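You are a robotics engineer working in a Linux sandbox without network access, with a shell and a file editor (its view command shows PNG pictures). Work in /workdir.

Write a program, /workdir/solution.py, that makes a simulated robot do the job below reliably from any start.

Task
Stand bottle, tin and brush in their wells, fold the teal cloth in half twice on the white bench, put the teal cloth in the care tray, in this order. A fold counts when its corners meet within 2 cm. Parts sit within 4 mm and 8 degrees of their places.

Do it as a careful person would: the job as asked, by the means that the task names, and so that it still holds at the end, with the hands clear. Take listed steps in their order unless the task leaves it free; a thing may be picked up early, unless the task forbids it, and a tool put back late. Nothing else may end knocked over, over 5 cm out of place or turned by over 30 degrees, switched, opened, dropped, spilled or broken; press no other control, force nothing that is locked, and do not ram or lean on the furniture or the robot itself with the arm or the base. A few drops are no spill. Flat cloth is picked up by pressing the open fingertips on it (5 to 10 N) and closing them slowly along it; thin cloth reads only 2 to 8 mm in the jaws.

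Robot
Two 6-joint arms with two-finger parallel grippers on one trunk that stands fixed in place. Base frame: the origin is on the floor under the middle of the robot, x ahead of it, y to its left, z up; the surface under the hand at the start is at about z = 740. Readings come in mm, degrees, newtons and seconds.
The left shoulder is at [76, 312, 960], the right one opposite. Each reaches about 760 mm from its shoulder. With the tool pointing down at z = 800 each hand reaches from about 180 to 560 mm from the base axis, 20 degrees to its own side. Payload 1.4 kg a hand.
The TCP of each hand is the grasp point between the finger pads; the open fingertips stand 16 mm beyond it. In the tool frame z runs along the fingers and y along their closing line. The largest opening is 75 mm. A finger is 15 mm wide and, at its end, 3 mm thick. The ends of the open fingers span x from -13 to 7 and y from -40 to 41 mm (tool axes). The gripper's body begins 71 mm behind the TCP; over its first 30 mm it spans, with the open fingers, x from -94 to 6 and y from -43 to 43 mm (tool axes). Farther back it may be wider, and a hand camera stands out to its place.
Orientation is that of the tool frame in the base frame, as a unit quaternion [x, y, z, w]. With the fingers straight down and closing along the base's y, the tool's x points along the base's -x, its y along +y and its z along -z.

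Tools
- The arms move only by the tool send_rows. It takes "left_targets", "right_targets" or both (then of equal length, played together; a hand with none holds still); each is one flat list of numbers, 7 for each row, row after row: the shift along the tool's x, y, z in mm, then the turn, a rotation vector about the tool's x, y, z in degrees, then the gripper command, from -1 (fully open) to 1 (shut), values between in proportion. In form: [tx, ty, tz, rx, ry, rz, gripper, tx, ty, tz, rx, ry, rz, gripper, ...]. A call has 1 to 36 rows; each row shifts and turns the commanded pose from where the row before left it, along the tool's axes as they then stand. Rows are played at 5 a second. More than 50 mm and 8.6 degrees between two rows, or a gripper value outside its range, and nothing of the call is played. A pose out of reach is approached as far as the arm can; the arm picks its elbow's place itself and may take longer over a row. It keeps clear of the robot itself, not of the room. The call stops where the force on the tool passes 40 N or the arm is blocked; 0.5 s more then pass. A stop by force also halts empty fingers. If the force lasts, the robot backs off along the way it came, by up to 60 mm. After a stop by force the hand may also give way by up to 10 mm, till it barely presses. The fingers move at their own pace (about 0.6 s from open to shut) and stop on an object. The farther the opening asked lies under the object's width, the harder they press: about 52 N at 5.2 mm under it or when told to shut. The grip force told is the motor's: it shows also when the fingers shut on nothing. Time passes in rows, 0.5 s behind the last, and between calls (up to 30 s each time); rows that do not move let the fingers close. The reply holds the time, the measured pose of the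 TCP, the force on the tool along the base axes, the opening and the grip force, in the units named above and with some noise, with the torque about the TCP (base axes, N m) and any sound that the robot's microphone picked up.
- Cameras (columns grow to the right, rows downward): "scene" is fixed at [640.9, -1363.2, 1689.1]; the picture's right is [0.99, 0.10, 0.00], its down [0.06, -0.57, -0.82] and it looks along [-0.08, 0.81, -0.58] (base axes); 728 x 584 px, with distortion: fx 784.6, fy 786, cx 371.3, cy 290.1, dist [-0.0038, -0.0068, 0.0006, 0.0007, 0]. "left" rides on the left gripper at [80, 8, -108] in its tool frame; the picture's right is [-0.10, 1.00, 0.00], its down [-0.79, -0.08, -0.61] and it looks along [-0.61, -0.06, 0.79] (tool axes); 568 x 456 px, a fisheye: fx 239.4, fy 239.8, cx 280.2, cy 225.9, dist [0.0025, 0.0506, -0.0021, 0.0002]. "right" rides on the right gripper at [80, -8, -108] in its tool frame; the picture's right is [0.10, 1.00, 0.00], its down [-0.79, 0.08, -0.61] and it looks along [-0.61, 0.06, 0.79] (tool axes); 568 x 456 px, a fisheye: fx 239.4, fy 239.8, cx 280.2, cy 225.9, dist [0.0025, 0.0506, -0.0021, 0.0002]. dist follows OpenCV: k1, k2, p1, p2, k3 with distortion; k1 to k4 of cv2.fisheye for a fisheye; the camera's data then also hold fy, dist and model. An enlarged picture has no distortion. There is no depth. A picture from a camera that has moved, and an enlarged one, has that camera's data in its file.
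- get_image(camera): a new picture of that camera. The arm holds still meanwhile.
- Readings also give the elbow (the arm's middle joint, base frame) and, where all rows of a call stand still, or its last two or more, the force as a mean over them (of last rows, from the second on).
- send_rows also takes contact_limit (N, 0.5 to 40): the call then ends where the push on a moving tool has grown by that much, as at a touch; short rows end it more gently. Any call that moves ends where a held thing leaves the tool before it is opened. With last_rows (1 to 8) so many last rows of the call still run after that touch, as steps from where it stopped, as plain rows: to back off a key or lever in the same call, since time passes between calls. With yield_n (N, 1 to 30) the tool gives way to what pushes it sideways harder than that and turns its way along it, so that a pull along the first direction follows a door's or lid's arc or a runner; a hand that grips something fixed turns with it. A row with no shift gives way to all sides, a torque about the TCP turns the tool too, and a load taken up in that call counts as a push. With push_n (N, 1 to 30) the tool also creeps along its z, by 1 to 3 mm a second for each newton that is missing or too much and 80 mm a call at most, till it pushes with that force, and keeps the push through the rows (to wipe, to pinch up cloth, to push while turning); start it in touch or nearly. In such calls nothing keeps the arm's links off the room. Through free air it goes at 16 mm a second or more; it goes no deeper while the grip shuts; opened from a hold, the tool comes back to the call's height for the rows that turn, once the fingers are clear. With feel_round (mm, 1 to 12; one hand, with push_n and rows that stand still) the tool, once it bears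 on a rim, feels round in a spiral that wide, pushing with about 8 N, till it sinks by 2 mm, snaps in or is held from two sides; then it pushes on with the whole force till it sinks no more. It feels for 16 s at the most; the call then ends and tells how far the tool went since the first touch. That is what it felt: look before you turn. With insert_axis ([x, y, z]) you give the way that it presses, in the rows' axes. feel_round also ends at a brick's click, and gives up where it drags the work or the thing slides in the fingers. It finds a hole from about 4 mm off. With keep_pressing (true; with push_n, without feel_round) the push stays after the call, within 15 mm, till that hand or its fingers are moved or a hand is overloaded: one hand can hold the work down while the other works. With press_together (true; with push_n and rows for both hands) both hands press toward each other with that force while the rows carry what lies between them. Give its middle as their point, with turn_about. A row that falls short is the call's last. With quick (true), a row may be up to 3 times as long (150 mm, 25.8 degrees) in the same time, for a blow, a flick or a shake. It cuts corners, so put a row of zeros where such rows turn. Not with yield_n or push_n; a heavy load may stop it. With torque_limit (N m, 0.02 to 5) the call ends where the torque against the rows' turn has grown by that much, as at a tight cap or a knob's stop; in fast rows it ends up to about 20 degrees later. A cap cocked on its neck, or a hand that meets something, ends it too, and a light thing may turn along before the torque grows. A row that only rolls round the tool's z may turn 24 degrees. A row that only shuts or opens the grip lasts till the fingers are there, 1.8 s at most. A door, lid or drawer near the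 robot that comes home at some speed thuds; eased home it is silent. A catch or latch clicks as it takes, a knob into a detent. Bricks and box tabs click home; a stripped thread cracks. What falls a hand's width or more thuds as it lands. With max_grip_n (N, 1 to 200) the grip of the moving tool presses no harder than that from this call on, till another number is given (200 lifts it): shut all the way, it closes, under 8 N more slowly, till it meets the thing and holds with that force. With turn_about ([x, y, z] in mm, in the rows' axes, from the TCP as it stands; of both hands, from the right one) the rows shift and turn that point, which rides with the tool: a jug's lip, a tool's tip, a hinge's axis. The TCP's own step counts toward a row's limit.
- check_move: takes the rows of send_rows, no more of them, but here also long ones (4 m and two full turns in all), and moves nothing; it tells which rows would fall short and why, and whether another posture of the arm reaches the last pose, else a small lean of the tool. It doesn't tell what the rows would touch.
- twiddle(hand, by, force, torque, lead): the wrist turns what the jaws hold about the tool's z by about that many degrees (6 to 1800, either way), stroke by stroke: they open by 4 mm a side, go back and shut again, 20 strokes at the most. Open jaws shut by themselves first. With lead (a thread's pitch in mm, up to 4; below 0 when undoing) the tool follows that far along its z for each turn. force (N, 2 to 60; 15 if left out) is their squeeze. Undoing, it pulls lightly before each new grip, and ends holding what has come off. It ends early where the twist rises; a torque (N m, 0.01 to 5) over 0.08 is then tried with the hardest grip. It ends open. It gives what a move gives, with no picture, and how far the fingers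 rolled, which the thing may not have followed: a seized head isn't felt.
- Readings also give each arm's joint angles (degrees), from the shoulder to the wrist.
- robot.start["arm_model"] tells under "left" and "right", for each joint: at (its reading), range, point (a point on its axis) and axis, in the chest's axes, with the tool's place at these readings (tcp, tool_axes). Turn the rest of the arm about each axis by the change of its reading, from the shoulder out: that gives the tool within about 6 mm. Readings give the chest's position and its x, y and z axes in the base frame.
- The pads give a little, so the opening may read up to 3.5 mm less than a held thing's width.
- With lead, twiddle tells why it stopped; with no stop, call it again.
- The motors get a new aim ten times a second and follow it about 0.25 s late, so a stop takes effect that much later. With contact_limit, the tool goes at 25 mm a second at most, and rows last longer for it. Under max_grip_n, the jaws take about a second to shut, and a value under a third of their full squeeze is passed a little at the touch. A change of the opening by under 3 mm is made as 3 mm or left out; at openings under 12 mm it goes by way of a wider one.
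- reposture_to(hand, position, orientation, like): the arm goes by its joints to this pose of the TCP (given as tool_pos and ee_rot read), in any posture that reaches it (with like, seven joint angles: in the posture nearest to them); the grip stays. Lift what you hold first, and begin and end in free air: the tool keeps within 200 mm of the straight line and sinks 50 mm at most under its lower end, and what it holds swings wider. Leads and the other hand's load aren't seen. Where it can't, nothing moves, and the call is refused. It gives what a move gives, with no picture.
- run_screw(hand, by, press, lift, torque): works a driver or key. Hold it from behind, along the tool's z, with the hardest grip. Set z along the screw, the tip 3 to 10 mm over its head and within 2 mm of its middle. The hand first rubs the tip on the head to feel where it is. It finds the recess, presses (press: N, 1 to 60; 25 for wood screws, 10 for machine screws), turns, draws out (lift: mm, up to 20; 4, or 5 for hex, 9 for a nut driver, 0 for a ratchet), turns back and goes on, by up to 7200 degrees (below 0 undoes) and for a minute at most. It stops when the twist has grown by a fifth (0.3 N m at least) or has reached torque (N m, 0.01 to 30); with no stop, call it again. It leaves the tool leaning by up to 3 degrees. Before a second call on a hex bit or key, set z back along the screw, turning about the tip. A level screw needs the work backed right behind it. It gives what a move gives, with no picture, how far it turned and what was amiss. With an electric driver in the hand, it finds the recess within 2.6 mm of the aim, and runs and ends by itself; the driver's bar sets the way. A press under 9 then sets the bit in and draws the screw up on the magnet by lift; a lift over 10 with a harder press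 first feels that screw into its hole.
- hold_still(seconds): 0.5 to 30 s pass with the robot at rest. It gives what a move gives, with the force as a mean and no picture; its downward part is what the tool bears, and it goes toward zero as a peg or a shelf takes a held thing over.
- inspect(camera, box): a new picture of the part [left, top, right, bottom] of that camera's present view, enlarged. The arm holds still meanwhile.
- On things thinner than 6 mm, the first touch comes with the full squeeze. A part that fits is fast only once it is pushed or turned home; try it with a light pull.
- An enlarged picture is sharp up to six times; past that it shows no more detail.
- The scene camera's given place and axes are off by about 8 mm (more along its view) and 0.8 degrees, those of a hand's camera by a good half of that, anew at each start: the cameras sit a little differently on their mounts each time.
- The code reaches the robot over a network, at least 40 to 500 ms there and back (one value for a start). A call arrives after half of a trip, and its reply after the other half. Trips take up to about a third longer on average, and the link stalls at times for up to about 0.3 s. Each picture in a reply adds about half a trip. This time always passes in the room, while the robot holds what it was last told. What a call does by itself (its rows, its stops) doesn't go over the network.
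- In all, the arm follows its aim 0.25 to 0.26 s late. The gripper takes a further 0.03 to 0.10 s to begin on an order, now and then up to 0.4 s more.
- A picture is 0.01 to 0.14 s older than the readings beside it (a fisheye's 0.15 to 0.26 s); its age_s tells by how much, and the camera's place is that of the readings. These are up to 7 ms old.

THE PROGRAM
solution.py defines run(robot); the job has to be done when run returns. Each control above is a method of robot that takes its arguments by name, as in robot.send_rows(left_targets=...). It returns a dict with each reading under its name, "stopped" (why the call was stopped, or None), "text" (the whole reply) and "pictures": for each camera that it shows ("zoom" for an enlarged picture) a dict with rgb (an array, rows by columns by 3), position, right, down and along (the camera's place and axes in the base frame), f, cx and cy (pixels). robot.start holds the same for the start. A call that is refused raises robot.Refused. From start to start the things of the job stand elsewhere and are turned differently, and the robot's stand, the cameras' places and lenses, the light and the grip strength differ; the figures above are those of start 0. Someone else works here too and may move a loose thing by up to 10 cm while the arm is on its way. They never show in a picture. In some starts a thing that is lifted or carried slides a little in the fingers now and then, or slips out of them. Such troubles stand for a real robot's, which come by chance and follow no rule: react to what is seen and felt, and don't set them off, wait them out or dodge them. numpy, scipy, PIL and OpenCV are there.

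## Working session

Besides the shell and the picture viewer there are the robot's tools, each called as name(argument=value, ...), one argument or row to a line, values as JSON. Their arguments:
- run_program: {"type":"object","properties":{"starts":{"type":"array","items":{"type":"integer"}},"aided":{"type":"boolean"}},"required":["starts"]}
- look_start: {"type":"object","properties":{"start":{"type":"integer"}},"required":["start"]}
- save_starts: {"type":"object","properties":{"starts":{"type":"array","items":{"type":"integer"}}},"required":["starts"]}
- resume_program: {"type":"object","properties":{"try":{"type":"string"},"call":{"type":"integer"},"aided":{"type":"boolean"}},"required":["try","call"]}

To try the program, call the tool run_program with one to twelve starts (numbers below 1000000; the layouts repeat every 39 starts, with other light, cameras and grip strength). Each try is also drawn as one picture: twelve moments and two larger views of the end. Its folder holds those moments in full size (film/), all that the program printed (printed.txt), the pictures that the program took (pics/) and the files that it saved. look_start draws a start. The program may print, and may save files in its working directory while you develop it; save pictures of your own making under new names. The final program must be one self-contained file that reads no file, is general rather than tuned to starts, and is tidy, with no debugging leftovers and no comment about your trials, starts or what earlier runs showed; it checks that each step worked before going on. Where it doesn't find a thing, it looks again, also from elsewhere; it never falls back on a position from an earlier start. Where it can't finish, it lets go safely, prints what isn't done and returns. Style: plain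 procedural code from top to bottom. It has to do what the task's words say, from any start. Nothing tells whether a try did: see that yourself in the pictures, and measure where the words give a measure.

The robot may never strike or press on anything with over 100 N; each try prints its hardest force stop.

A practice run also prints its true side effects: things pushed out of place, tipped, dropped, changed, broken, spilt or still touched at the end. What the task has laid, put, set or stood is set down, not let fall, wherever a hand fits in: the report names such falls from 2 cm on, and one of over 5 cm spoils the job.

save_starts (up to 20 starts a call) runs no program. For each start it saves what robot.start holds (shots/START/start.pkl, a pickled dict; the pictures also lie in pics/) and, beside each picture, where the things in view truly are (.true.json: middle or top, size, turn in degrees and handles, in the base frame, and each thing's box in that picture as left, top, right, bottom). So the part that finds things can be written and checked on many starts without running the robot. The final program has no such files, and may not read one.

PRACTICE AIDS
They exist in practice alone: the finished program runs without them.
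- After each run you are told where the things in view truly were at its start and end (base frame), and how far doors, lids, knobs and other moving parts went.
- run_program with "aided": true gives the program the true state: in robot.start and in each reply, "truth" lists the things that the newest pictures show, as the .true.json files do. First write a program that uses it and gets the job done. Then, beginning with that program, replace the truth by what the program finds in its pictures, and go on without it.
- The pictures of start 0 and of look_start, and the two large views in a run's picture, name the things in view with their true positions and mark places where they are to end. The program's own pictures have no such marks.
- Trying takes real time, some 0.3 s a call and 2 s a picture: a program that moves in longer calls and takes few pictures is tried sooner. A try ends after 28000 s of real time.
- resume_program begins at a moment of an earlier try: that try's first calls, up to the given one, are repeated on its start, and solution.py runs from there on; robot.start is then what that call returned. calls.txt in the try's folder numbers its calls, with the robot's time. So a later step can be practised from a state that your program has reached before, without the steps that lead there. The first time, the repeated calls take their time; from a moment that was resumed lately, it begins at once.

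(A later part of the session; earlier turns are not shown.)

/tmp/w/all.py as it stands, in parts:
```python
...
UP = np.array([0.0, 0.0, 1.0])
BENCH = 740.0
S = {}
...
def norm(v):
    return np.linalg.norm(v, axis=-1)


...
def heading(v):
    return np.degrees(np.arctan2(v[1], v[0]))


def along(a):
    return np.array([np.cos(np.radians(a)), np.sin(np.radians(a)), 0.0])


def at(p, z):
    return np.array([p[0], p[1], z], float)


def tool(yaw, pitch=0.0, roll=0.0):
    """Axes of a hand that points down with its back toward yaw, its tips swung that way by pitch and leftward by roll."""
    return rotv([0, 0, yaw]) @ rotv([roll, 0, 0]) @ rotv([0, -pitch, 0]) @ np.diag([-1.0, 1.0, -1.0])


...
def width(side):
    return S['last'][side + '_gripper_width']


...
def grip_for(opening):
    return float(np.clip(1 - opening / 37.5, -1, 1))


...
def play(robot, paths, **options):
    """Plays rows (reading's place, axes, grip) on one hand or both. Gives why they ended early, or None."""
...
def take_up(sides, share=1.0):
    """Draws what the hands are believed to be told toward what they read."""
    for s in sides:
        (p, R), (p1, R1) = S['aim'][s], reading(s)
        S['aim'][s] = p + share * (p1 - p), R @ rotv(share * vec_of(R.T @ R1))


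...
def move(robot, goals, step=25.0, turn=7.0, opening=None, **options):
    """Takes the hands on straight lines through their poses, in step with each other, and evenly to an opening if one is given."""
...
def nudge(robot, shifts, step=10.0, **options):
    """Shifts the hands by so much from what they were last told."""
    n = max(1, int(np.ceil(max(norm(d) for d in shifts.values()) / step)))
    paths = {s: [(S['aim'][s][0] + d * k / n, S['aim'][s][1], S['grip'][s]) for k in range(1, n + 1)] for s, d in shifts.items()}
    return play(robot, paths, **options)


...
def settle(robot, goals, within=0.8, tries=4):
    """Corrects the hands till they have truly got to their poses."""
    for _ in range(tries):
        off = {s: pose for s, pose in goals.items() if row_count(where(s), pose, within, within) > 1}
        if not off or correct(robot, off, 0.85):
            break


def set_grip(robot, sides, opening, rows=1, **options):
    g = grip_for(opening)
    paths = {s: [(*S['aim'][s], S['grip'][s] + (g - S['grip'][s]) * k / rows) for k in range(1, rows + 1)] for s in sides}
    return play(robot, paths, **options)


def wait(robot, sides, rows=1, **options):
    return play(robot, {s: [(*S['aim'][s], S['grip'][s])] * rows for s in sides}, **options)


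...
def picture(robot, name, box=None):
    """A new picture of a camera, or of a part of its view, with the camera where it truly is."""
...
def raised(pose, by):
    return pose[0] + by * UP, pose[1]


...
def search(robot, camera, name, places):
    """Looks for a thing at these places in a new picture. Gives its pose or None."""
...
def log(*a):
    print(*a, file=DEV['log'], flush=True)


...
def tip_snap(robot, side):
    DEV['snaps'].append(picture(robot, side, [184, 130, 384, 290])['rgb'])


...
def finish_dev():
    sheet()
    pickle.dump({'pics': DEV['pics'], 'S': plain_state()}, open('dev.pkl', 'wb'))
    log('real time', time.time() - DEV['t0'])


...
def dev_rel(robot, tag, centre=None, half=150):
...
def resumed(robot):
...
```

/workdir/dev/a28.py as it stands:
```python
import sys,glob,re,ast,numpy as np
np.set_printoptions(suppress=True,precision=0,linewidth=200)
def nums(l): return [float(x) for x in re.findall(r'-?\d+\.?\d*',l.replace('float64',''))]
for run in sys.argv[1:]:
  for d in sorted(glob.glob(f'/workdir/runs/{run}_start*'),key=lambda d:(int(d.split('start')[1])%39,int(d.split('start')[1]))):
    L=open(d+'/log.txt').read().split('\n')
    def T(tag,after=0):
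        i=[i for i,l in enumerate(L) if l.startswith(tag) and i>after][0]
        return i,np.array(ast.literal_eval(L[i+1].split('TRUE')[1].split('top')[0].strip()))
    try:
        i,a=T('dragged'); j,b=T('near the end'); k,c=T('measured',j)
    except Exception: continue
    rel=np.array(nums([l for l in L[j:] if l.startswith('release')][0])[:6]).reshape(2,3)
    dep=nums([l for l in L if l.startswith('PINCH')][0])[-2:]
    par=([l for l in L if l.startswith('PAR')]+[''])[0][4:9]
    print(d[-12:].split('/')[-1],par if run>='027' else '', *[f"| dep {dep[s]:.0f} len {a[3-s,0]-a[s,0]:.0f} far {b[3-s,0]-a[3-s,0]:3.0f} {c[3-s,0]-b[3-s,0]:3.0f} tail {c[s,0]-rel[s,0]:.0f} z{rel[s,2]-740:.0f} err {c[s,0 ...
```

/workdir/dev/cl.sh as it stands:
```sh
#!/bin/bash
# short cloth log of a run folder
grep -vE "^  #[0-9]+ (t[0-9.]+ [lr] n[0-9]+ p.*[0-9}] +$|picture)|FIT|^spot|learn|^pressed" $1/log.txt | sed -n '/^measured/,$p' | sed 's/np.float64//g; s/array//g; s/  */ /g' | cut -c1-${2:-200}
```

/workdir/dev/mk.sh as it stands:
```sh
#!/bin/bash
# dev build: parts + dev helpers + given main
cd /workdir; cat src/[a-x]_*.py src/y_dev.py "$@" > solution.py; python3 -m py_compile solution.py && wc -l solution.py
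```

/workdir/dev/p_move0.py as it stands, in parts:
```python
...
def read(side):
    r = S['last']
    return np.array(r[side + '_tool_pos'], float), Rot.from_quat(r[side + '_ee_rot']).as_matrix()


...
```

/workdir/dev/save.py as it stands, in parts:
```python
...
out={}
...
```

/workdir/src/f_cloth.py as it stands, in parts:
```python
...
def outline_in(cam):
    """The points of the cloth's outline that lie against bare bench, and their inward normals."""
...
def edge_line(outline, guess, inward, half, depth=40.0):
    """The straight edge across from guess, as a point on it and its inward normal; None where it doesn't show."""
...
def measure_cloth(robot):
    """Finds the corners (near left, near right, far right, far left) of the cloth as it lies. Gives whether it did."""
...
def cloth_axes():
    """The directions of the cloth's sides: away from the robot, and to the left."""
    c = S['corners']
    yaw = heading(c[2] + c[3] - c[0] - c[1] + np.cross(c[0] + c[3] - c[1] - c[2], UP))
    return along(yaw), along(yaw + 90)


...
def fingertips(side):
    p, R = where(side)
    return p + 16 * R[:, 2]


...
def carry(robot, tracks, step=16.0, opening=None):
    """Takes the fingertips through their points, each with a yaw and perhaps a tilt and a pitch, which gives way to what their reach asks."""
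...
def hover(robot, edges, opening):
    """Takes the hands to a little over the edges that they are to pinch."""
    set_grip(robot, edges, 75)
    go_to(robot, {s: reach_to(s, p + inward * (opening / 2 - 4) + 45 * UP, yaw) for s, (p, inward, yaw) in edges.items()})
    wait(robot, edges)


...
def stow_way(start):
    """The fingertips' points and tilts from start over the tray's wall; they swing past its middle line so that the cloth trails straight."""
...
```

```bash
cd /workdir; python3 dev/a23.py 031; python3 dev/a28.py 031; for n in 9 74 113; do echo == $n; dev/cl.sh runs/031_start$n 180 | tail -22; done
```

```text
start9 P(2.7,13.6,2.0),(3.1,5.6,2.1) F1 c0-c3[9,-6,14] c1-c2[-10,13,18] P(11.1,53.6,10.9) F2 [[18,-7],[23,-3],[90,-168]] max 191 p 0 - END [[18,-7],[23,-3],[90,-168]] max 191 INTRAY [-105.6  227.5] [138.1 475.9] 23
start48 P(2.7,12.3,1.9),(3.1,6.0,2.1) F1 c0-c3[6,-5,15] c1-c2[-3,12,18] P(6.1,17.3,4.5) F2 [[14,-2],[23,7],[16,-1]] max 24 p 4 - P(3.1,14.1,2.3) !right hand out of reach, approached as far as the arm can: row 2 (row 2: the a END [[13,1],[22,-4],[16,-13]] max 22 INTRAY [-112.5  -82. ] [ 74.9 110.5] 8
start87 P(3.3,6.7,2.3),(2.7,11.8,1.9) F1 c0-c3[5,-4,16] c1-c2[-1,10,14] P(6.6,28.7,5.3) F2 [[12,-1],[14,3],[13,-3]] max 17 p 0 0 P(5.1,16.5,3.8) !right hand out of reach, approached as far as the arm can: row 2 (row 2: the a END [[11,1],[12,-1],[15,-14]] max 22 INTRAY [-113.2  -93.4] [67.3 90.3] 6
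start22 P(2.7,6.4,1.9),(2.7,12.7,1.9) F1 c0-c3[7,-6,14] c1-c2[-7,13,18] P(3.7,60.4,3.9) F2 [[13,-3],[10,2],[12,-5]] max 22 p 4 - P(8.8,35.3,7.4) END [[11,-1],[13,0],[15,-34]] max 43 INTRAY [-73.2 -85.2] [112.1 116.1] -11
start61 P(2.7,11.1,1.9),(2.7,13.0,2.0) F1 c0-c3[8,-5,14] c1-c2[-4,8,15] P(4.5,59.9,4.7) F2 [[14,-4],[10,8],[10,1]] max 16 p 0 0 P(3.4,12.3,2.4) END [[13,0],[8,0],[17,-12]] max 21 INTRAY [-118.9  -93.5] [ 72.9 112.2] 14
start100 P(2.2,59.7,2.3),(1.9,59.7,2.0) F1 c0-c3[7,-2,9] c1-c2[-3,9,13] P(5.9,28.2,4.7) F2 [[9,2],[12,9],[13,2]] max 15 p 0 0 P(3.0,60.3,3.1) END [[7,-3],[16,-8],[19,-18]] max 27 INTRAY [-89.9 -80.9] [ 90.5 104.6] -2
start31 P(3.2,10.0,2.3),(2.9,11.0,2.1) F1 c0-c3[3,-3,16] c1-c2[-3,8,15] P(4.7,54.3,4.6) F2 [[11,-1],[20,0],[19,-9]] max 24 p 0 0 P(5.0,6.9,3.5) END [[9,0],[17,-7],[34,-33]] max 47 INTRAY [-111.6  -80.6] [ 78.5 102.7] 1
start70 P(2.2,53.5,2.2),(2.8,8.2,2.0) F1 c0-c3[5,-1,12] c1-c2[-1,8,12] P(6.2,25.7,4.9) F2 [[9,1],[12,8],[12,0]] max 17 p 0 0 P(3.2,7.6,2.2) !right hand out of reach, approached as far as the arm can: row 2 (row 2: the a END [[8,0],[10,-3],[23,-26]] max 35 INTRAY [-112.5  -84.7] [ 73.2 102.7] 7
start109 P(3.1,7.9,2.2),(2.9,11.2,2.1) F1 c0-c3[12,-6,11] c1-c2[-7,10,18] P(4.8,54.0,4.7) F2 [[14,-4],[20,0],[19,-8]] max 23 p 0 0 P(4.3,30.5,3.5) !right hand out of reach, approached as far as the arm can: row 1 (row 1: the a !right hand out of reach, approached as far as the arm can: row 2 (row 2: the a END [[14,-1],[20,-6],[32,-32]] max 46 INTRAY [-114.   -83.7] [ 70.4 102.3] 5
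start35 P(2.7,11.5,1.9),(2.7,8.3,1.9) F1 c0-c3[12,-8,14] c1-c2[2,13,17] P(3.9,52.9,3.8) F2 [[16,-3],[19,9],[11,6]] max 21 p 12  P(2.7,52.9,2.6) END [[15,0],[16,-10],[8,-15]] max 21 INTRAY [-108.1  -90.5] [77.2 96.3] 5
start74 P(2.7,9.3,1.9),(2.7,8.1,1.9) INTRAY [-103.9  156.8] [174.3 503.7] 0
start113 P(2.8,11.5,2.0),(2.9,7.0,2.0) INTRAY [-122.   164.3] [166.3 508.4] 2
031_start9  | dep 36 len 251 far  -7   2 tail 58 z7 err   9 | dep 34 len 250 far   3   1 tail 21 z6 err -10
031_start48  | dep 38 len 247 far  -7   2 tail 57 z7 err   6 | dep 36 len 249 far   3  -1 tail 28 z7 err  -3
031_start87  | dep 37 len 248 far  -6   2 tail 56 z8 err   5 | dep 34 len 250 far   3   1 tail 31 z7 err  -1
031_start22  | dep 41 len 249 far  -9   0 tail 58 z8 err   7 | dep 32 len 247 far   5   1 tail 26 z7 err  -7
031_start61  | dep 39 len 241 far  -7   0 tail 56 z6 err   8 | dep 34 len 248 far   3   2 tail 28 z7 err  -4
031_start100  | dep 38 len 247 far  -7   4 tail 59 z7 err   7 | dep 35 len 250 far   4   2 tail 28 z8 err  -3
031_start31  | dep 38 len 246 far  -7   2 tail 53 z7 err   3 | dep 37 len 247 far   4   2 tail 30 z7 err  -3
031_start70  | dep 35 len 249 far  -7   5 tail 58 z7 err   5 | dep 36 len 246 far   4   3 tail 31 z6 err  -1
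031_start109  | dep 36 len 249 far  -9   0 tail 60 z7 err  12 | dep 38 len 245 far   5   0 tail 24 z8 err  -7
031_start35  | dep 37 len 249 far  -6   2 tail 60 z6 err  12 | dep 33 len 251 far   2  -3 tail 32 z2 err   2
== 9
dragged {'left': ([475.5, 315.1, 741.5]), 'right': ([473.5, -29.9, 741.5])}
 TRUE [[224, 319, 860], [223, -17, 859], [473, -29, 741], [475, 315, 741]] top 875.0 open 0.83 d03 278 d12 277 d01 336 d23 344 d02 444 d13 433
far corner left [-6.8 0.6 0. ]
far corner right [ 1.8 -1. 0. ]
near the end {'left': ([468.7, 315.7, 741.5]), 'right': ([475.4, -30.9, 741.5])}
 TRUE [[397, 312, 793], [414, -24, 798], [476, -29, 741], [468, 314, 741]] top 814.0 open 0.53 d03 88 d12 84 d01 337 d23 343 d02 354 d13 347
release [([420.5, 302.3, 747.4]), ([446.2, -20. , 746.1])] [2.6, 2.2]
measured 0 [[308, 320], [309, -36], [477, -29], [475, 315]] [356.6 168.2 345.1 166.9]
 TRUE [[479, 308, 755], [467, -16, 759], [477, -29, 741], [470, 314, 741]] top 760.0 open 0.53 d03 18 d12 24 d01 324 d23 343 d02 337 d13 330
edge [ 0. -2.2 0. ]
PINCH [(11.1, 53.6, 10.9)] [(27.9)]
dragged2 [491.1 287.4 741.5] (([395.3, 276.1, 741.5]), ([ 0.1, -1. , -0. ])) [475.4 254. 740. ]
 TRUE [[483, 278, 750], [465, 50, 849], [492, -52, 741], [467, 285, 741]] top 849.0 open 0.48 d03 20 d12 151 d01 249 d23 338 d02 330 d13 259
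release [410.2 233.7 751.3] 10.9
measured 1 [[310, 297], [328, -101], [557, 117], [461, 349]] [398.7 316.3 250.6 160.3]
 TRUE [[484, 279, 742], [489, 283, 742], [556, 118, 743], [466, 286, 741]] top 772.0 open 0.35 d03 19 d12 178 d01 6 d23 190 d02 176 d13 23
STOW pitch 0 -13.303727913334 [442.9 8.3 741.5]
edge None
end
 TRUE [[484, 279, 742], [489, 283, 742], [556, 118, 743], [466, 286, 741]] top 772.0 open 0.35 d03 19 d12 178 d01 6 d23 190 d02 176 d13 23
INTRAY [-105.6 227.5] [138.1 475.9] 23
real time 357.03696298599243
== 74
measured 0 [[216, 280], [215, -63], [557, -71], [558, 272]] [344.2 342.1 344. 342.1]
 TRUE [[217, 280, 741], [217, -63, 741], [558, -71, 741], [559, 273, 741]] top 742.0 open 1.0 d03 342 d12 341 d01 343 d23 344 d02 489 d13 479
work 132.71145070490866 [470. 130. 740.] shift [39.1 25.7 0. ]
measured 0 [[262, 304], [257, -38], [599, -49], [604, 294]] [342.2 341.9 344.5 342.2]
 TRUE [[263, 304, 741], [258, -37, 741], [599, -49, 741], [604, 295, 741]] top 742.0 open 1.0 d03 341 d12 341 d01 341 d23 344 d02 487 d13 480
work 132.71145070490866 [470. 130. 740.] shift [0. 2.2 0. ]
corner left [1.2 0.6 0. ]
corner right [-1. 0.9 0. ]
PINCH [(2.7, 9.3, 1.9), (2.7, 8.1, 1.9)] [(36.4), (33.3)]
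dragged {'left': ([469.7, 296.6, 741.5]), 'right': None}
 TRUE [[222, 300, 859], [223, -38, 861], [472, -47, 741], [470, 297, 741]] top 877.0 open 0.81 d03 275 d12 277 d01 338 d23 344 d02 444 d13 433
end
 TRUE [[216, 298, 746], [201, -38, 741], [472, -47, 741], [469, 296, 741]] top 761.0 open 0.82 d03 253 d12 271 d01 336 d23 343 d02 430 d13 428
INTRAY [-103.9 156.8] [174.3 503.7] 0
real time 172.39890933036804
== 113
measured 0 [[230, 274], [227, -69], [570, -78], [573, 264]] [343.5 343.2 343.2 342.5]
 TRUE [[231, 274, 741], [229, -69, 741], [570, -79, 741], [573, 265, 741]] top 742.0 open 1.0 d03 342 d12 341 d01 343 d23 344 d02 489 d13 479
work 132.6596811912288 [470. 130. 740.] shift [27.1 32.2 0. ]
measured 0 [[258, 305], [253, -37], [595, -47], [600, 295]] [342.8 342.2 343.6 342.7]
 TRUE [[259, 306, 741], [254, -37, 741], [595, -48, 741], [601, 296, 741]] top 742.0 open 1.0 d03 342 d12 341 d01 343 d23 344 d02 488 d13 481
work 132.6596811912288 [470. 130. 740.] shift [1. 1.1 0. ]
corner left [0.8 0.9 0. ]
corner right [-1. 1. 0.]
PINCH [(2.8, 11.5, 2.0), (2.9, 7.0, 2.0)] [(35.2), (32.5)]
dragged {'left': ([472.1, 298.4, 741.5]), 'right': None}
 TRUE [[222, 300, 859], [225, -38, 859], [476, -45, 741], [472, 299, 741]] top 875.0 open 0.82 d03 276 d12 277 d01 338 d23 344 d02 445 d13 434
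end
 TRUE [[211, 301, 745], [201, -34, 741], [476, -45, 741], [472, 299, 741]] top 765.0 open 0.85 d03 261 d12 275 d01 335 d23 344 d02 436 d13 429
INTRAY [-122. 164.3] [166.3 508.4] 2
real time 197.32748079299927
```

View /workdir/runs/031_start31/sheet.png

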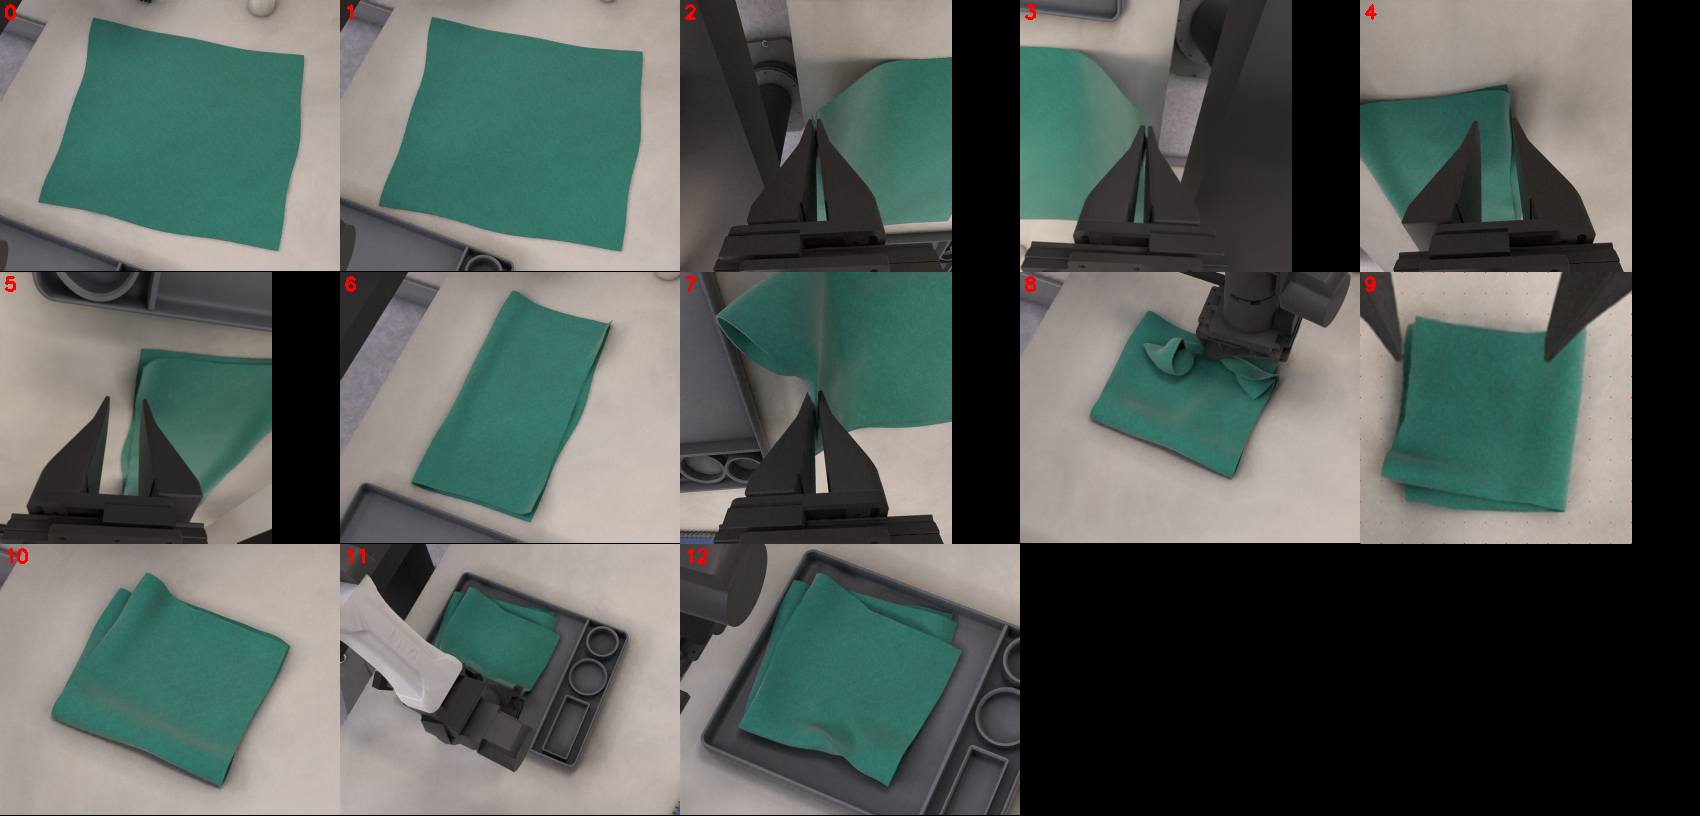

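```bash
cd /workdir; grep -E "^(hover|pinched|lifted|p[0-9]|opened|up) " runs/030_start9/log.txt; sed -n '/^STOW/,$p' runs/031_start31/log.txt | cut -c1-220; grep -h TEXT runs/031_start48/log.txt
```

```text
hover c3 [473, 208, 741] [[14,-3,0],[12,4,1],[18,-5,17]] max 25
pinched 3.0 c3 [477, 213, 741] [[15,-2,0],[12,5,1],[19,-5,17]] max 26
lifted c3 [473, 209, 741] [[15,-3,0],[13,4,1],[19,-7,15]] max 25
p0 c3 [448, 208, 741] [[15,0,0],[15,7,1],[17,-3,12]] max 21
p1 c3 [437, 138, 741] [[15,2,0],[14,9,1],[17,0,11]] max 20
p2 c3 [439, 79, 741] [[14,2,0],[14,9,1],[16,0,11]] max 19
p3 c3 [439, 8, 741] [[15,2,0],[15,9,1],[19,-3,5]] max 20
p4 c3 [442, -67, 768] [[15,3,2],[13,9,11],[19,-1,5]] max 20
p5 c3 [447, -87, 745] [[13,1,0],[12,9,2],[17,-4,9]] max 20
p6 c3 [447, -87, 745] [[13,1,0],[12,8,1],[17,-4,9]] max 20
opened c3 [447, -87, 745] [[13,1,0],[12,8,2],[17,-4,8]] max 19
up c3 [447, -87, 745] [[13,1,0],[12,8,2],[18,-6,9]] max 21
STOW pitch 0 0.0 [391.6 101.9 741.5]
  #120 t195.4 r n1 p[ 254.  -301.9 1000.2] d[ 2.2 -1.6 -0.1] dR[0.  0.4 0.2] F[-1.  -0.1 -0.1] w74.9 g0.1  
  #121 t200.6 r n21 p[391.1 117.  805.5] d[-0.2  0.5  2.2] dR[ 0.1  0.4 -0.1] F[-5.3 -7.9  0.1] w74.9 g0.1  
  #122 t201.7 r n1 p[391.3 117.  805.8] d[0.  0.3 1.8] dR[ 0.1  0.2 -0. ] F[-1.  -2.3  0. ] w74.9 g0.0  
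  #123 picture right 
edge [-0.1 -0.9  0. ]
  #124 t203.8 r n1 p[391.4 117.1 805. ] d[0.1 0.4 1. ] dR[ 0.1  0.2 -0. ] F[0.2 0.6 0.2] w37.1 g0.0  
  #125 t205.4 r n3 p[397.  108.7 764.7] d[1.6 0.9 2.8] dR[ 0.4 -0.1 -0.2] F[1.7 3.  0.1] w37.1 g0.1  
  #126 t206.6 r n1 p[395.8 108.  761.4] d[1.9 1.  1.8] dR[0.1 0.1 0. ] F[-3.6 -3.8  0.3] w37.1 g0.1  
  #127 t207.7 r n1 p[396.  108.4 761.2] d[2.5 1.6 1.3] dR[ 0.4 -0.   0.2] F[2.5 2.1 0.7] w37.1 g0.1  
  #128 t209.1 r n1 p[394.  107.8 761.5] d[1.  1.6 0.9] dR[ 0.4 -0.1  0.2] F[-8.2 -9.9  0.5] w37.1 g0.0  
  #129 t211.5 r n7 p[394.9 107.6 759. ] d[ 2.   1.5 -1.6] dR[-0.4  0.8  0.2] F[-5.6 -5.6  9.5] w37.1 g0.9 {'push_n': 13} 
pressed [(array([-0.4, -0.1,  1. ]), array([ 0.8,  0.8, -0. ]))]
  #130 t214.6 r n8 p[412.9 139.5 757.4] d[16.4 14.4 -1.2] dR[ 4.2 -2.  -0.2] F[-1.9 -3.8  8.9] w5.0 g6.9 {'push_n': 13} 
PINCH [(5.0, 6.9, 3.5)] [np.float64(43.5)]
  #131 t216.7 r n3 p[411.7 138.1 759.4] d[ -1.2  -1.4 -22.1] dR[-1.   0.2 -0.2] F[-1.4 -4.1  3.9] w3.2 g54.4  
  #132 t218.0 r n2 p[408.5 137.  762.8] d[ -4.3  -2.5 -30.7] dR[-1.8  0.5 -0.1] F[ 4.   2.5 -0.4] w3.2 g54.4  
  #133 t219.4 r n2 p[405.6 131.6 766.4] d[-2.9 -5.4 -8.4] dR[-0.9  1.   0.1] F[-2.7 -3.3  3.1] w3.2 g54.0  
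  #134 t220.9 r n2 p[405.9 133.8 765.5] d[-2.1  2.6  0.8] dR[-0.   0.3  0.2] F[ 7.5  9.2 -0.2] w3.2 g54.0  
  #135 t229.0 r n48 p[ 358.8 -195.   806.2] d[-3.6  0.   1. ] dR[-1.9 -0.2  0.1] F[-4.5  3.1  1.7] w2.9 g53.7  
  #136 t232.3 r n48 p[ 359.8 -245.5  774.4] d[-4.1  0.4  2.5] dR[-0.5  0.3 -0.1] F[ 3.3 -0.7 -0.8] w2.9 g53.7  
  #137 picture scene zoom
  #138 t234.2 r n1 p[ 360.1 -246.   774.7] d[-3.8 -0.1  2.8] dR[-0.7  0.2 -0.1] F[0.3 0.  0. ] w24.1 g0.2  
  #139 t236.9 r n8 p[ 356.1 -257.1  846.1] d[-2.9  1.   0.1] dR[-0.8  0.1  0.2] F[-0.6  0.2 -0.9] w24.1 g0.0  
  #140 t238.4 l n1 p[ 322.3  300.6 1003.9] d[1.6 0.4 2.6] dR[ 0.4 -0.6  0.2] F[0.1 0.1 0.6] w74.5 g0.0  
  #140 t238.4 r n1 p[ 357.  -256.6  848.1] d[-2.   1.5  2.1] dR[-0.8 -0.  -0.2] F[-0.1  1.4 -0.3] w74.9 g0.0  
  #141 t240.9 r n7 p[ 251.  -294.  1004.2] d[0.9 6.  4.3] dR[-1.2 -0.3  0. ] F[3.9 2.5 3.5] w74.9 g0.0  
  #142 picture scene 
  #143 picture scene zoom
end
   TRUE [[418, -82, 746], [426, -89, 745], [443, -115, 748], [409, -82, 745]] top 774.0 open 0.27 d03 9 d12 31 d01 11 d23 47 d02 41 d13 18
INTRAY [-111.6  -80.6] [ 78.5 102.7] 1
real time 539.5072166919708
     TEXT ["right hand out of reach, approached as far as the arm can: row 2 (row 2: the arm can't take that pose from this posture; short by 7.0 mm and 0.0 degrees)"]
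```

```bash
cd /workdir; cat dev/save.py; cat > dev/a30.py <<'EOF'
import sys,glob,re,numpy as np
np.set_printoptions(suppress=True,precision=0,linewidth=200)
def v(l,k): return np.array(re.search(' '+k+r'\[([^\]]*)\]',l).group(1).split(),float)
for d in sorted(glob.glob(f'/workdir/runs/{sys.argv[1]}_start*'),key=lambda d:(int(d.split('start')[1])%39,int(d.split('start')[1]))):
    L=open(d+'/log.txt').read().split('\n'); out=[]
    for i,l in enumerate(L):
        if l.startswith('pressed'):
            j=i+1; seen=set()
            while not L[j].startswith('PINCH'):
                m=re.match(r'  #\d+ t[\d.]+ ([lr]) ',L[j])
                if m and m.group(1) not in seen:
                    s=m.group(1); seen.add(s); p=v(L[j],'p'); r=p[:2]-[60,300 if s=='l' else -300]; R=np.linalg.norm(r); r/=R; dd=v(L[j],'d')
                    out.append(f"{s} R{R:.0f} rad {dd[:2]@r:3.0f} tan {np.cross(r,dd[:2]):3.0f}")
                j+=1
    print(d[-9:],' | '.join(out))
EOF
python3 dev/a30.py 031 2>/dev/null; grep -n "measured" runs/031_start31/log.txt | tail -1; tail -25 runs/031_start31/calls.txt | head -8 | cut -c1-120
```

```text
import sys,glob,pickle,base64
out={}
for d in glob.glob(f'/workdir/runs/{sys.argv[1]}_start*'):
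    try: S=pickle.load(open(d+'/dev.pkl','rb'))['S']
    except Exception as e: print(d,e); continue
    out[int(d.split('start')[1])]={k:S[k] for k in ('errors','tray','scene_error','things','corners','seated','work','bench_edge') if k in S}
open('/workdir/dev/saved.py','w').write("\n\nimport base64\nSAVED = pickle.loads(base64.b64decode(%r))\n"%base64.b64encode(pickle.dumps(out)))
31_start9 l R281 rad  -0 tan   1 | r R395 rad  -1 tan   3 | l R456 rad  10 tan  -8
1_start48 l R253 rad   1 tan   1 | r R375 rad   1 tan   2 | l R459 rad  10 tan  -7 | r R572 rad  24 tan  -8
1_start87 l R275 rad   0 tan   1 | r R391 rad  -1 tan   3 | l R454 rad   8 tan  -7 | r R573 rad  18 tan  -3
1_start22 l R314 rad   3 tan   2 | r R397 rad  -1 tan   5 | l R472 rad  10 tan  -7 | r R518 rad  15 tan  -4
1_start61 l R299 rad   2 tan   1 | r R383 rad  -1 tan   3 | l R473 rad  13 tan  -8 | r R540 rad  15 tan  -4
_start100 l R320 rad   1 tan   1 | r R389 rad   1 tan   3 | l R470 rad  10 tan  -7 | r R538 rad  17 tan   1
1_start31 l R246 rad  -1 tan   2 | r R401 rad  -1 tan   2 | l R462 rad   8 tan  -7 | r R564 rad  21 tan  -4
1_start70 l R247 rad  -1 tan   1 | r R409 rad   1 tan   1 | l R453 rad   9 tan  -7 | r R578 rad  22 tan  -4
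_start109 l R235 rad  -2 tan   2 | r R401 rad   0 tan   1 | l R461 rad   8 tan  -8 | r R567 rad  24 tan  -5
1_start35 l R246 rad   0 tan   1 | r R358 rad  -1 tan   2 | l R472 rad  12 tan  -9 | r R552 rad  25 tan  -6
1_start74 l R239 rad  -0 tan   1 | r R355 rad  -2 tan   3
_start113 l R234 rad  -1 tan   1 | r R353 rad  -1 tan   3
179:measured 1 [[312, 300], [306, 107], [476, 96], [486, 265]] [193.1 170.6 169.9 178.2]
119 193.4 s inspect
120 195.4 s send_rows
121 200.6 s send_rows
122 201.7 s send_rows
123 202.1 s get_image
124 203.8 s send_rows
125 205.4 s send_rows
126 206.6 s send_rows
```

```bash
cd /workdir; python3 dev/save.py 031; cat > dev/m16.py <<'EOF'


def lower_tip_at(point, yaw, tilt, opening):
    R = tool(yaw, 0, tilt)
    return point - R @ [-1.0, -opening / 2 - 3.5, 16.0], R


def rel(robot, tag, side=None):
    if side: tip_snap(robot, side)
    dev_rel(robot, tag + ' w%.1f' % width('right'))


def stow_cloth(robot, opening=30.0, tilt=62, depth=20):
    side = 'right'
    ahead, left = cloth_axes()
    yaw, turn, c = heading(ahead), S['tray'][2], S['corners']
    point = (c[1] + c[2]) / 2
    hover(robot, {side: (point, left, yaw)}, opening)
    line = edge_line(outline_in(picture(robot, side)), point, left, 20.0)
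    point = at(line[0], BENCH)
    set_grip(robot, [side], opening)
    pose = lower_tip_at(point - 14 * left, yaw, tilt, opening)
    move(robot, {side: [raised(pose, 40), raised(pose, 6)]})
    settle(robot, {side: raised(pose, 4)}, 0.7, 3)
    nudge(robot, {side: -9 * UP}, step=3)
    rel(robot, 'down', side)
    nudge(robot, {side: (14 + depth) * left}, step=4)
    rel(robot, 'in', side)
    R = S['aim'][side][1]
    play(robot, {side: [(S['aim'][side][0] - R[:, 1] * (opening - max(w, 6)) / 2, R, grip_for(w)) for w in (25, 20, 15, 11, 0)]})
    wait(robot, [side], 2)
    rel(robot, 'shut', side)
    take_up([side])
    carry(robot, {side: [(p, turn, tilt if t > 50 else 45) for p, t in stow_way(fingertips(side))]}, 14.0)
    rel(robot, 'there', side)
    set_grip(robot, [side], 24)
    rel(robot, 'open')
    carry(robot, {side: [(fingertips(side) - 18 * along(turn + 90) + 12 * UP, turn, 40), (at(fingertips(side), BENCH + 90) - 30 * along(turn + 90), turn, 0)]})
    rel(robot, 'up')
    return True


def run(robot):
    try:
        resumed(robot)
        S['corners'] = np.array([[335, 274, 741], [317, 85, 741], [492, 86, 741], [497, 265, 741.]])
        measure_cloth(robot) and stow_cloth(robot)
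    finally:
        finish_dev()
EOF
dev/mk.sh dev/saved.py dev/m16.py
```

```text
2197 solution.py
```

resume_program(
  try="031_start31",
  call=119,
  aided=true,
)

```text
start 31: the program ran to its end; ended at 238 s after 29 calls; force stops 0; side effects: none; picture: runs/032_start31/film.png
truly, at the start (base frame, mm): polish bottle middle [504.0, 446.0, 797.0], turned -155.0 degrees; wax tin middle [378.0, 519.0, 756.0], turned 102.0 degrees; upholstery brush middle [320.0, 422.0, 758.0], turned -87.0 degrees; teal cloth middle [465.0, 178.0, 741.0], its own corners [[260.0, 322.0, 741.0], [323.0, -16.0, 741.0], [660.0, 40.0, 741.0], [597.0, 378.0, 741.0]], 100% lying open; white bench top [545.0, 135.0, 740.0], turned -90.0 degrees; care tray top [361.0, -175.0, 744.0], turned -90.0 degrees; care tray middle [395.0, -175.0, 752.0], turned -90.0 degrees
truly, at the end (base frame, mm): polish bottle middle [504.0, 446.0, 797.0], turned -155.0 degrees; wax tin middle [378.0, 519.0, 756.0], turned 102.0 degrees; upholstery brush middle [320.0, 422.0, 758.0], turned -87.0 degrees; teal cloth middle [357.0, -162.0, 749.0], its own corners [[438.0, -78.0, 747.0], [444.0, -83.0, 746.0], [443.0, -92.0, 756.0], [428.0, -78.0, 745.0]], 27% lying open; white bench top [545.0, 135.0, 740.0], turned -90.0 degrees; care tray top [361.0, -175.0, 744.0], turned -90.0 degrees; care tray middle [395.0, -175.0, 752.0], turned -90.0 degrees; notebook middle [765.0, -285.0, 746.0], turned -10.0 degrees
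down w30.2 c3 [460, 277, 741] [[11,-1,1],[20,0,0],[19,-9,11]] max 24
in w30.2 c3 [461, 280, 741] [[11,0,1],[20,0,0],[19,-8,11]] max 23
shut w4.3 c3 [461, 281, 741] [[11,0,1],[20,0,0],[19,-9,11]] max 24
there w4.0 c3 [428, -78, 745] [[10,0,2],[16,-5,1],[15,-14,11]] max 23
open w24.1 c3 [428, -78, 745] [[10,0,2],[16,-5,1],[15,-14,11]] max 23
up w24.1 c3 [428, -78, 745] [[10,0,2],[16,-5,1],[15,-14,11]] max 23
```

View /workdir/runs/032_start31/sheet.png

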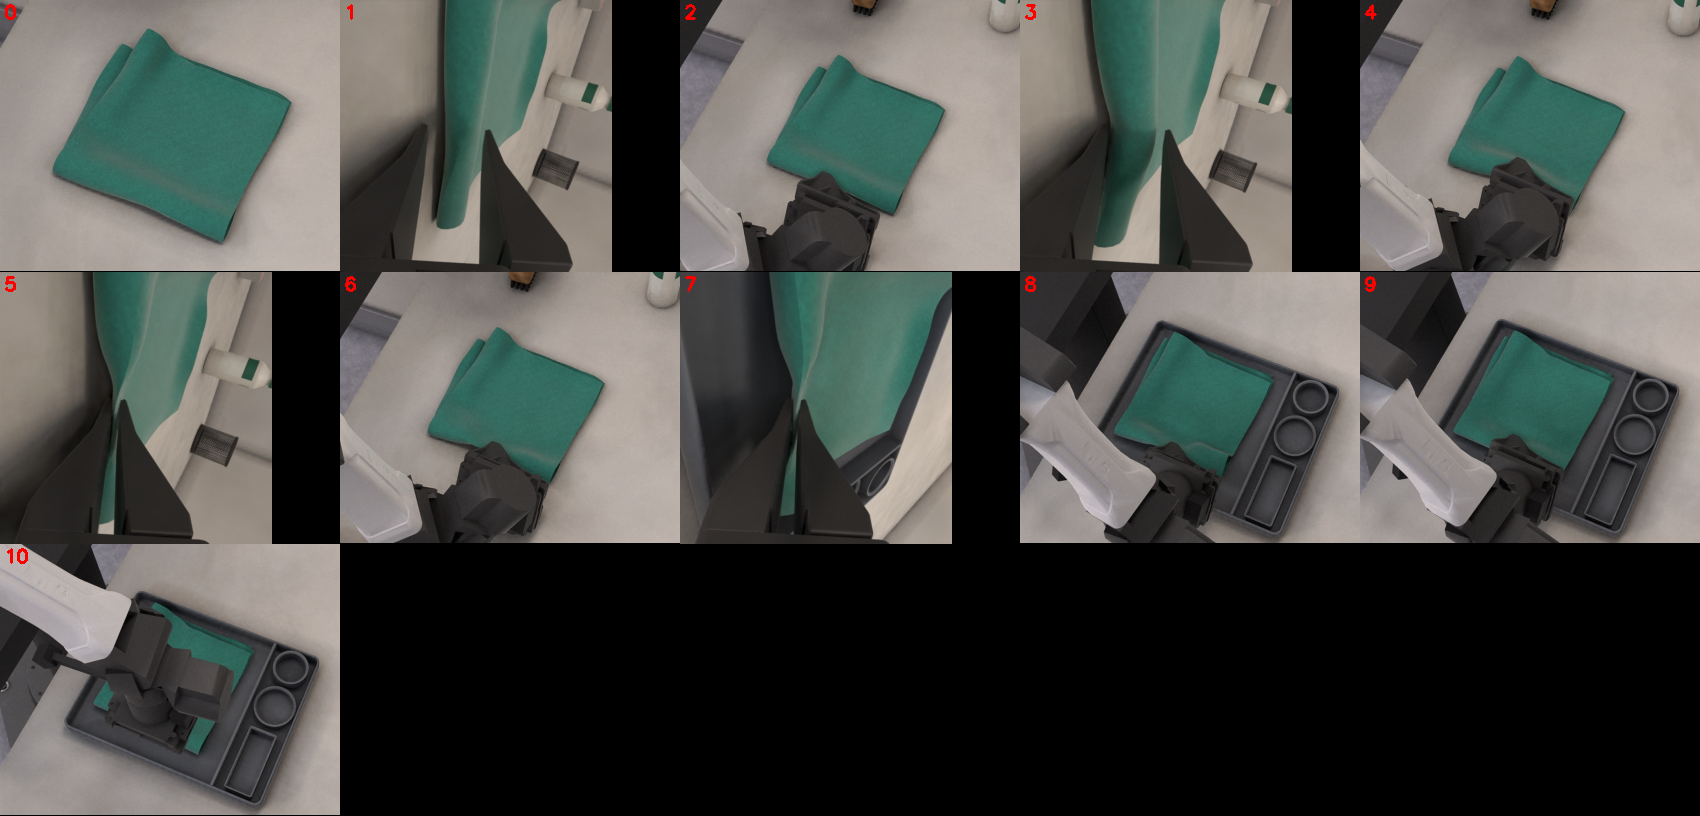

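```bash
cd /workdir; grep -E "^  #[0-9]+ t|TEXT|real" runs/032_start31/log.txt | cut -c1-160
```

```text
  #6 t198.3 r n1 p[ 254.3 -302.1 1000.2] d[-0.2 -0.1  0. ] dR[-0.2 -0.1 -0. ] F[ 0.8  0.1 -0.7] w74.9 g0.1  
  #7 t203.4 r n21 p[392.6 113.8 806.1] d[1.5 1.  2.8] dR[ 0.1 -0.3 -0.3] F[-2.2 -3.9  0.4] w74.9 g0.1  
  #8 t204.5 r n1 p[391.9 114.4 806.3] d[0.3 1.3 2.1] dR[ 0.  -0.2 -0.1] F[-0.9 -0.9  0.8] w74.9 g0.1  
  #10 t206.6 r n1 p[392.  114.4 803.3] d[ 0.4  1.3 -0.9] dR[-0.1 -0.1 -0.1] F[ 0.8 -0.3 -0.5] w30.2 g0.0  
  #11 t209.9 r n12 p[386.7  80.7 769.5] d[-2.3 -1.6 -0.4] dR[-0.5  0.1 -0. ] F[-1.3 -1.2  3.8] w30.2 g0.0  
  #12 t211.0 r n1 p[389.5  82.  768.1] d[-1.4 -1.7 -0.3] dR[-0.4 -0.2 -0. ] F[-1.8 -0.5  0.7] w30.2 g0.1  
  #13 t212.6 r n3 p[390.2  82.1 762.3] d[-0.7 -1.6  2.9] dR[-0.1 -0.3  0.3] F[-2.2 -1.5  1.7] w30.2 g0.0  
  #16 t216.6 r n9 p[396.3 114.4 762.5] d[ 2.1 -2.9  3.4] dR[ 0.3 -0.5 -0. ] F[-0.2 -3.   1.6] w30.2 g0.0  
  #19 t219.8 r n5 p[395.9 112.6 755.1] d[1.5 0.7 6.7] dR[ 0.6 -0.4  0.1] F[-0.5 -0.2  1.7] w4.3 g8.5  
  #20 t221.1 r n2 p[395.9 112.7 755.1] d[1.5 0.8 6.7] dR[ 0.6 -0.4  0.1] F[-0.7  0.4  1.9] w4.3 g8.7  
  #23 t230.2 r n35 p[ 360.3 -250.4  768.1] d[-3.6 -1.2 -1.3] dR[ 0.1  0.7 -0.6] F[ 1.5 -1.1  0. ] w4.0 g8.7  
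  #26 t232.8 r n1 p[ 359.6 -249.6  767.8] d[-4.3 -0.4 -1.6] dR[-0.2  1.  -0.5] F[ 0.4 -0.7 -0.5] w24.1 g0.2  
  #28 t237.0 r n13 p[ 356.1 -269.6  842.9] d[-2.3 -1.3 -3.1] dR[-0.7  0.8  0. ] F[-3.3 -0.7 -1.9] w24.1 g0.0  
real time 407.7642676830292
```

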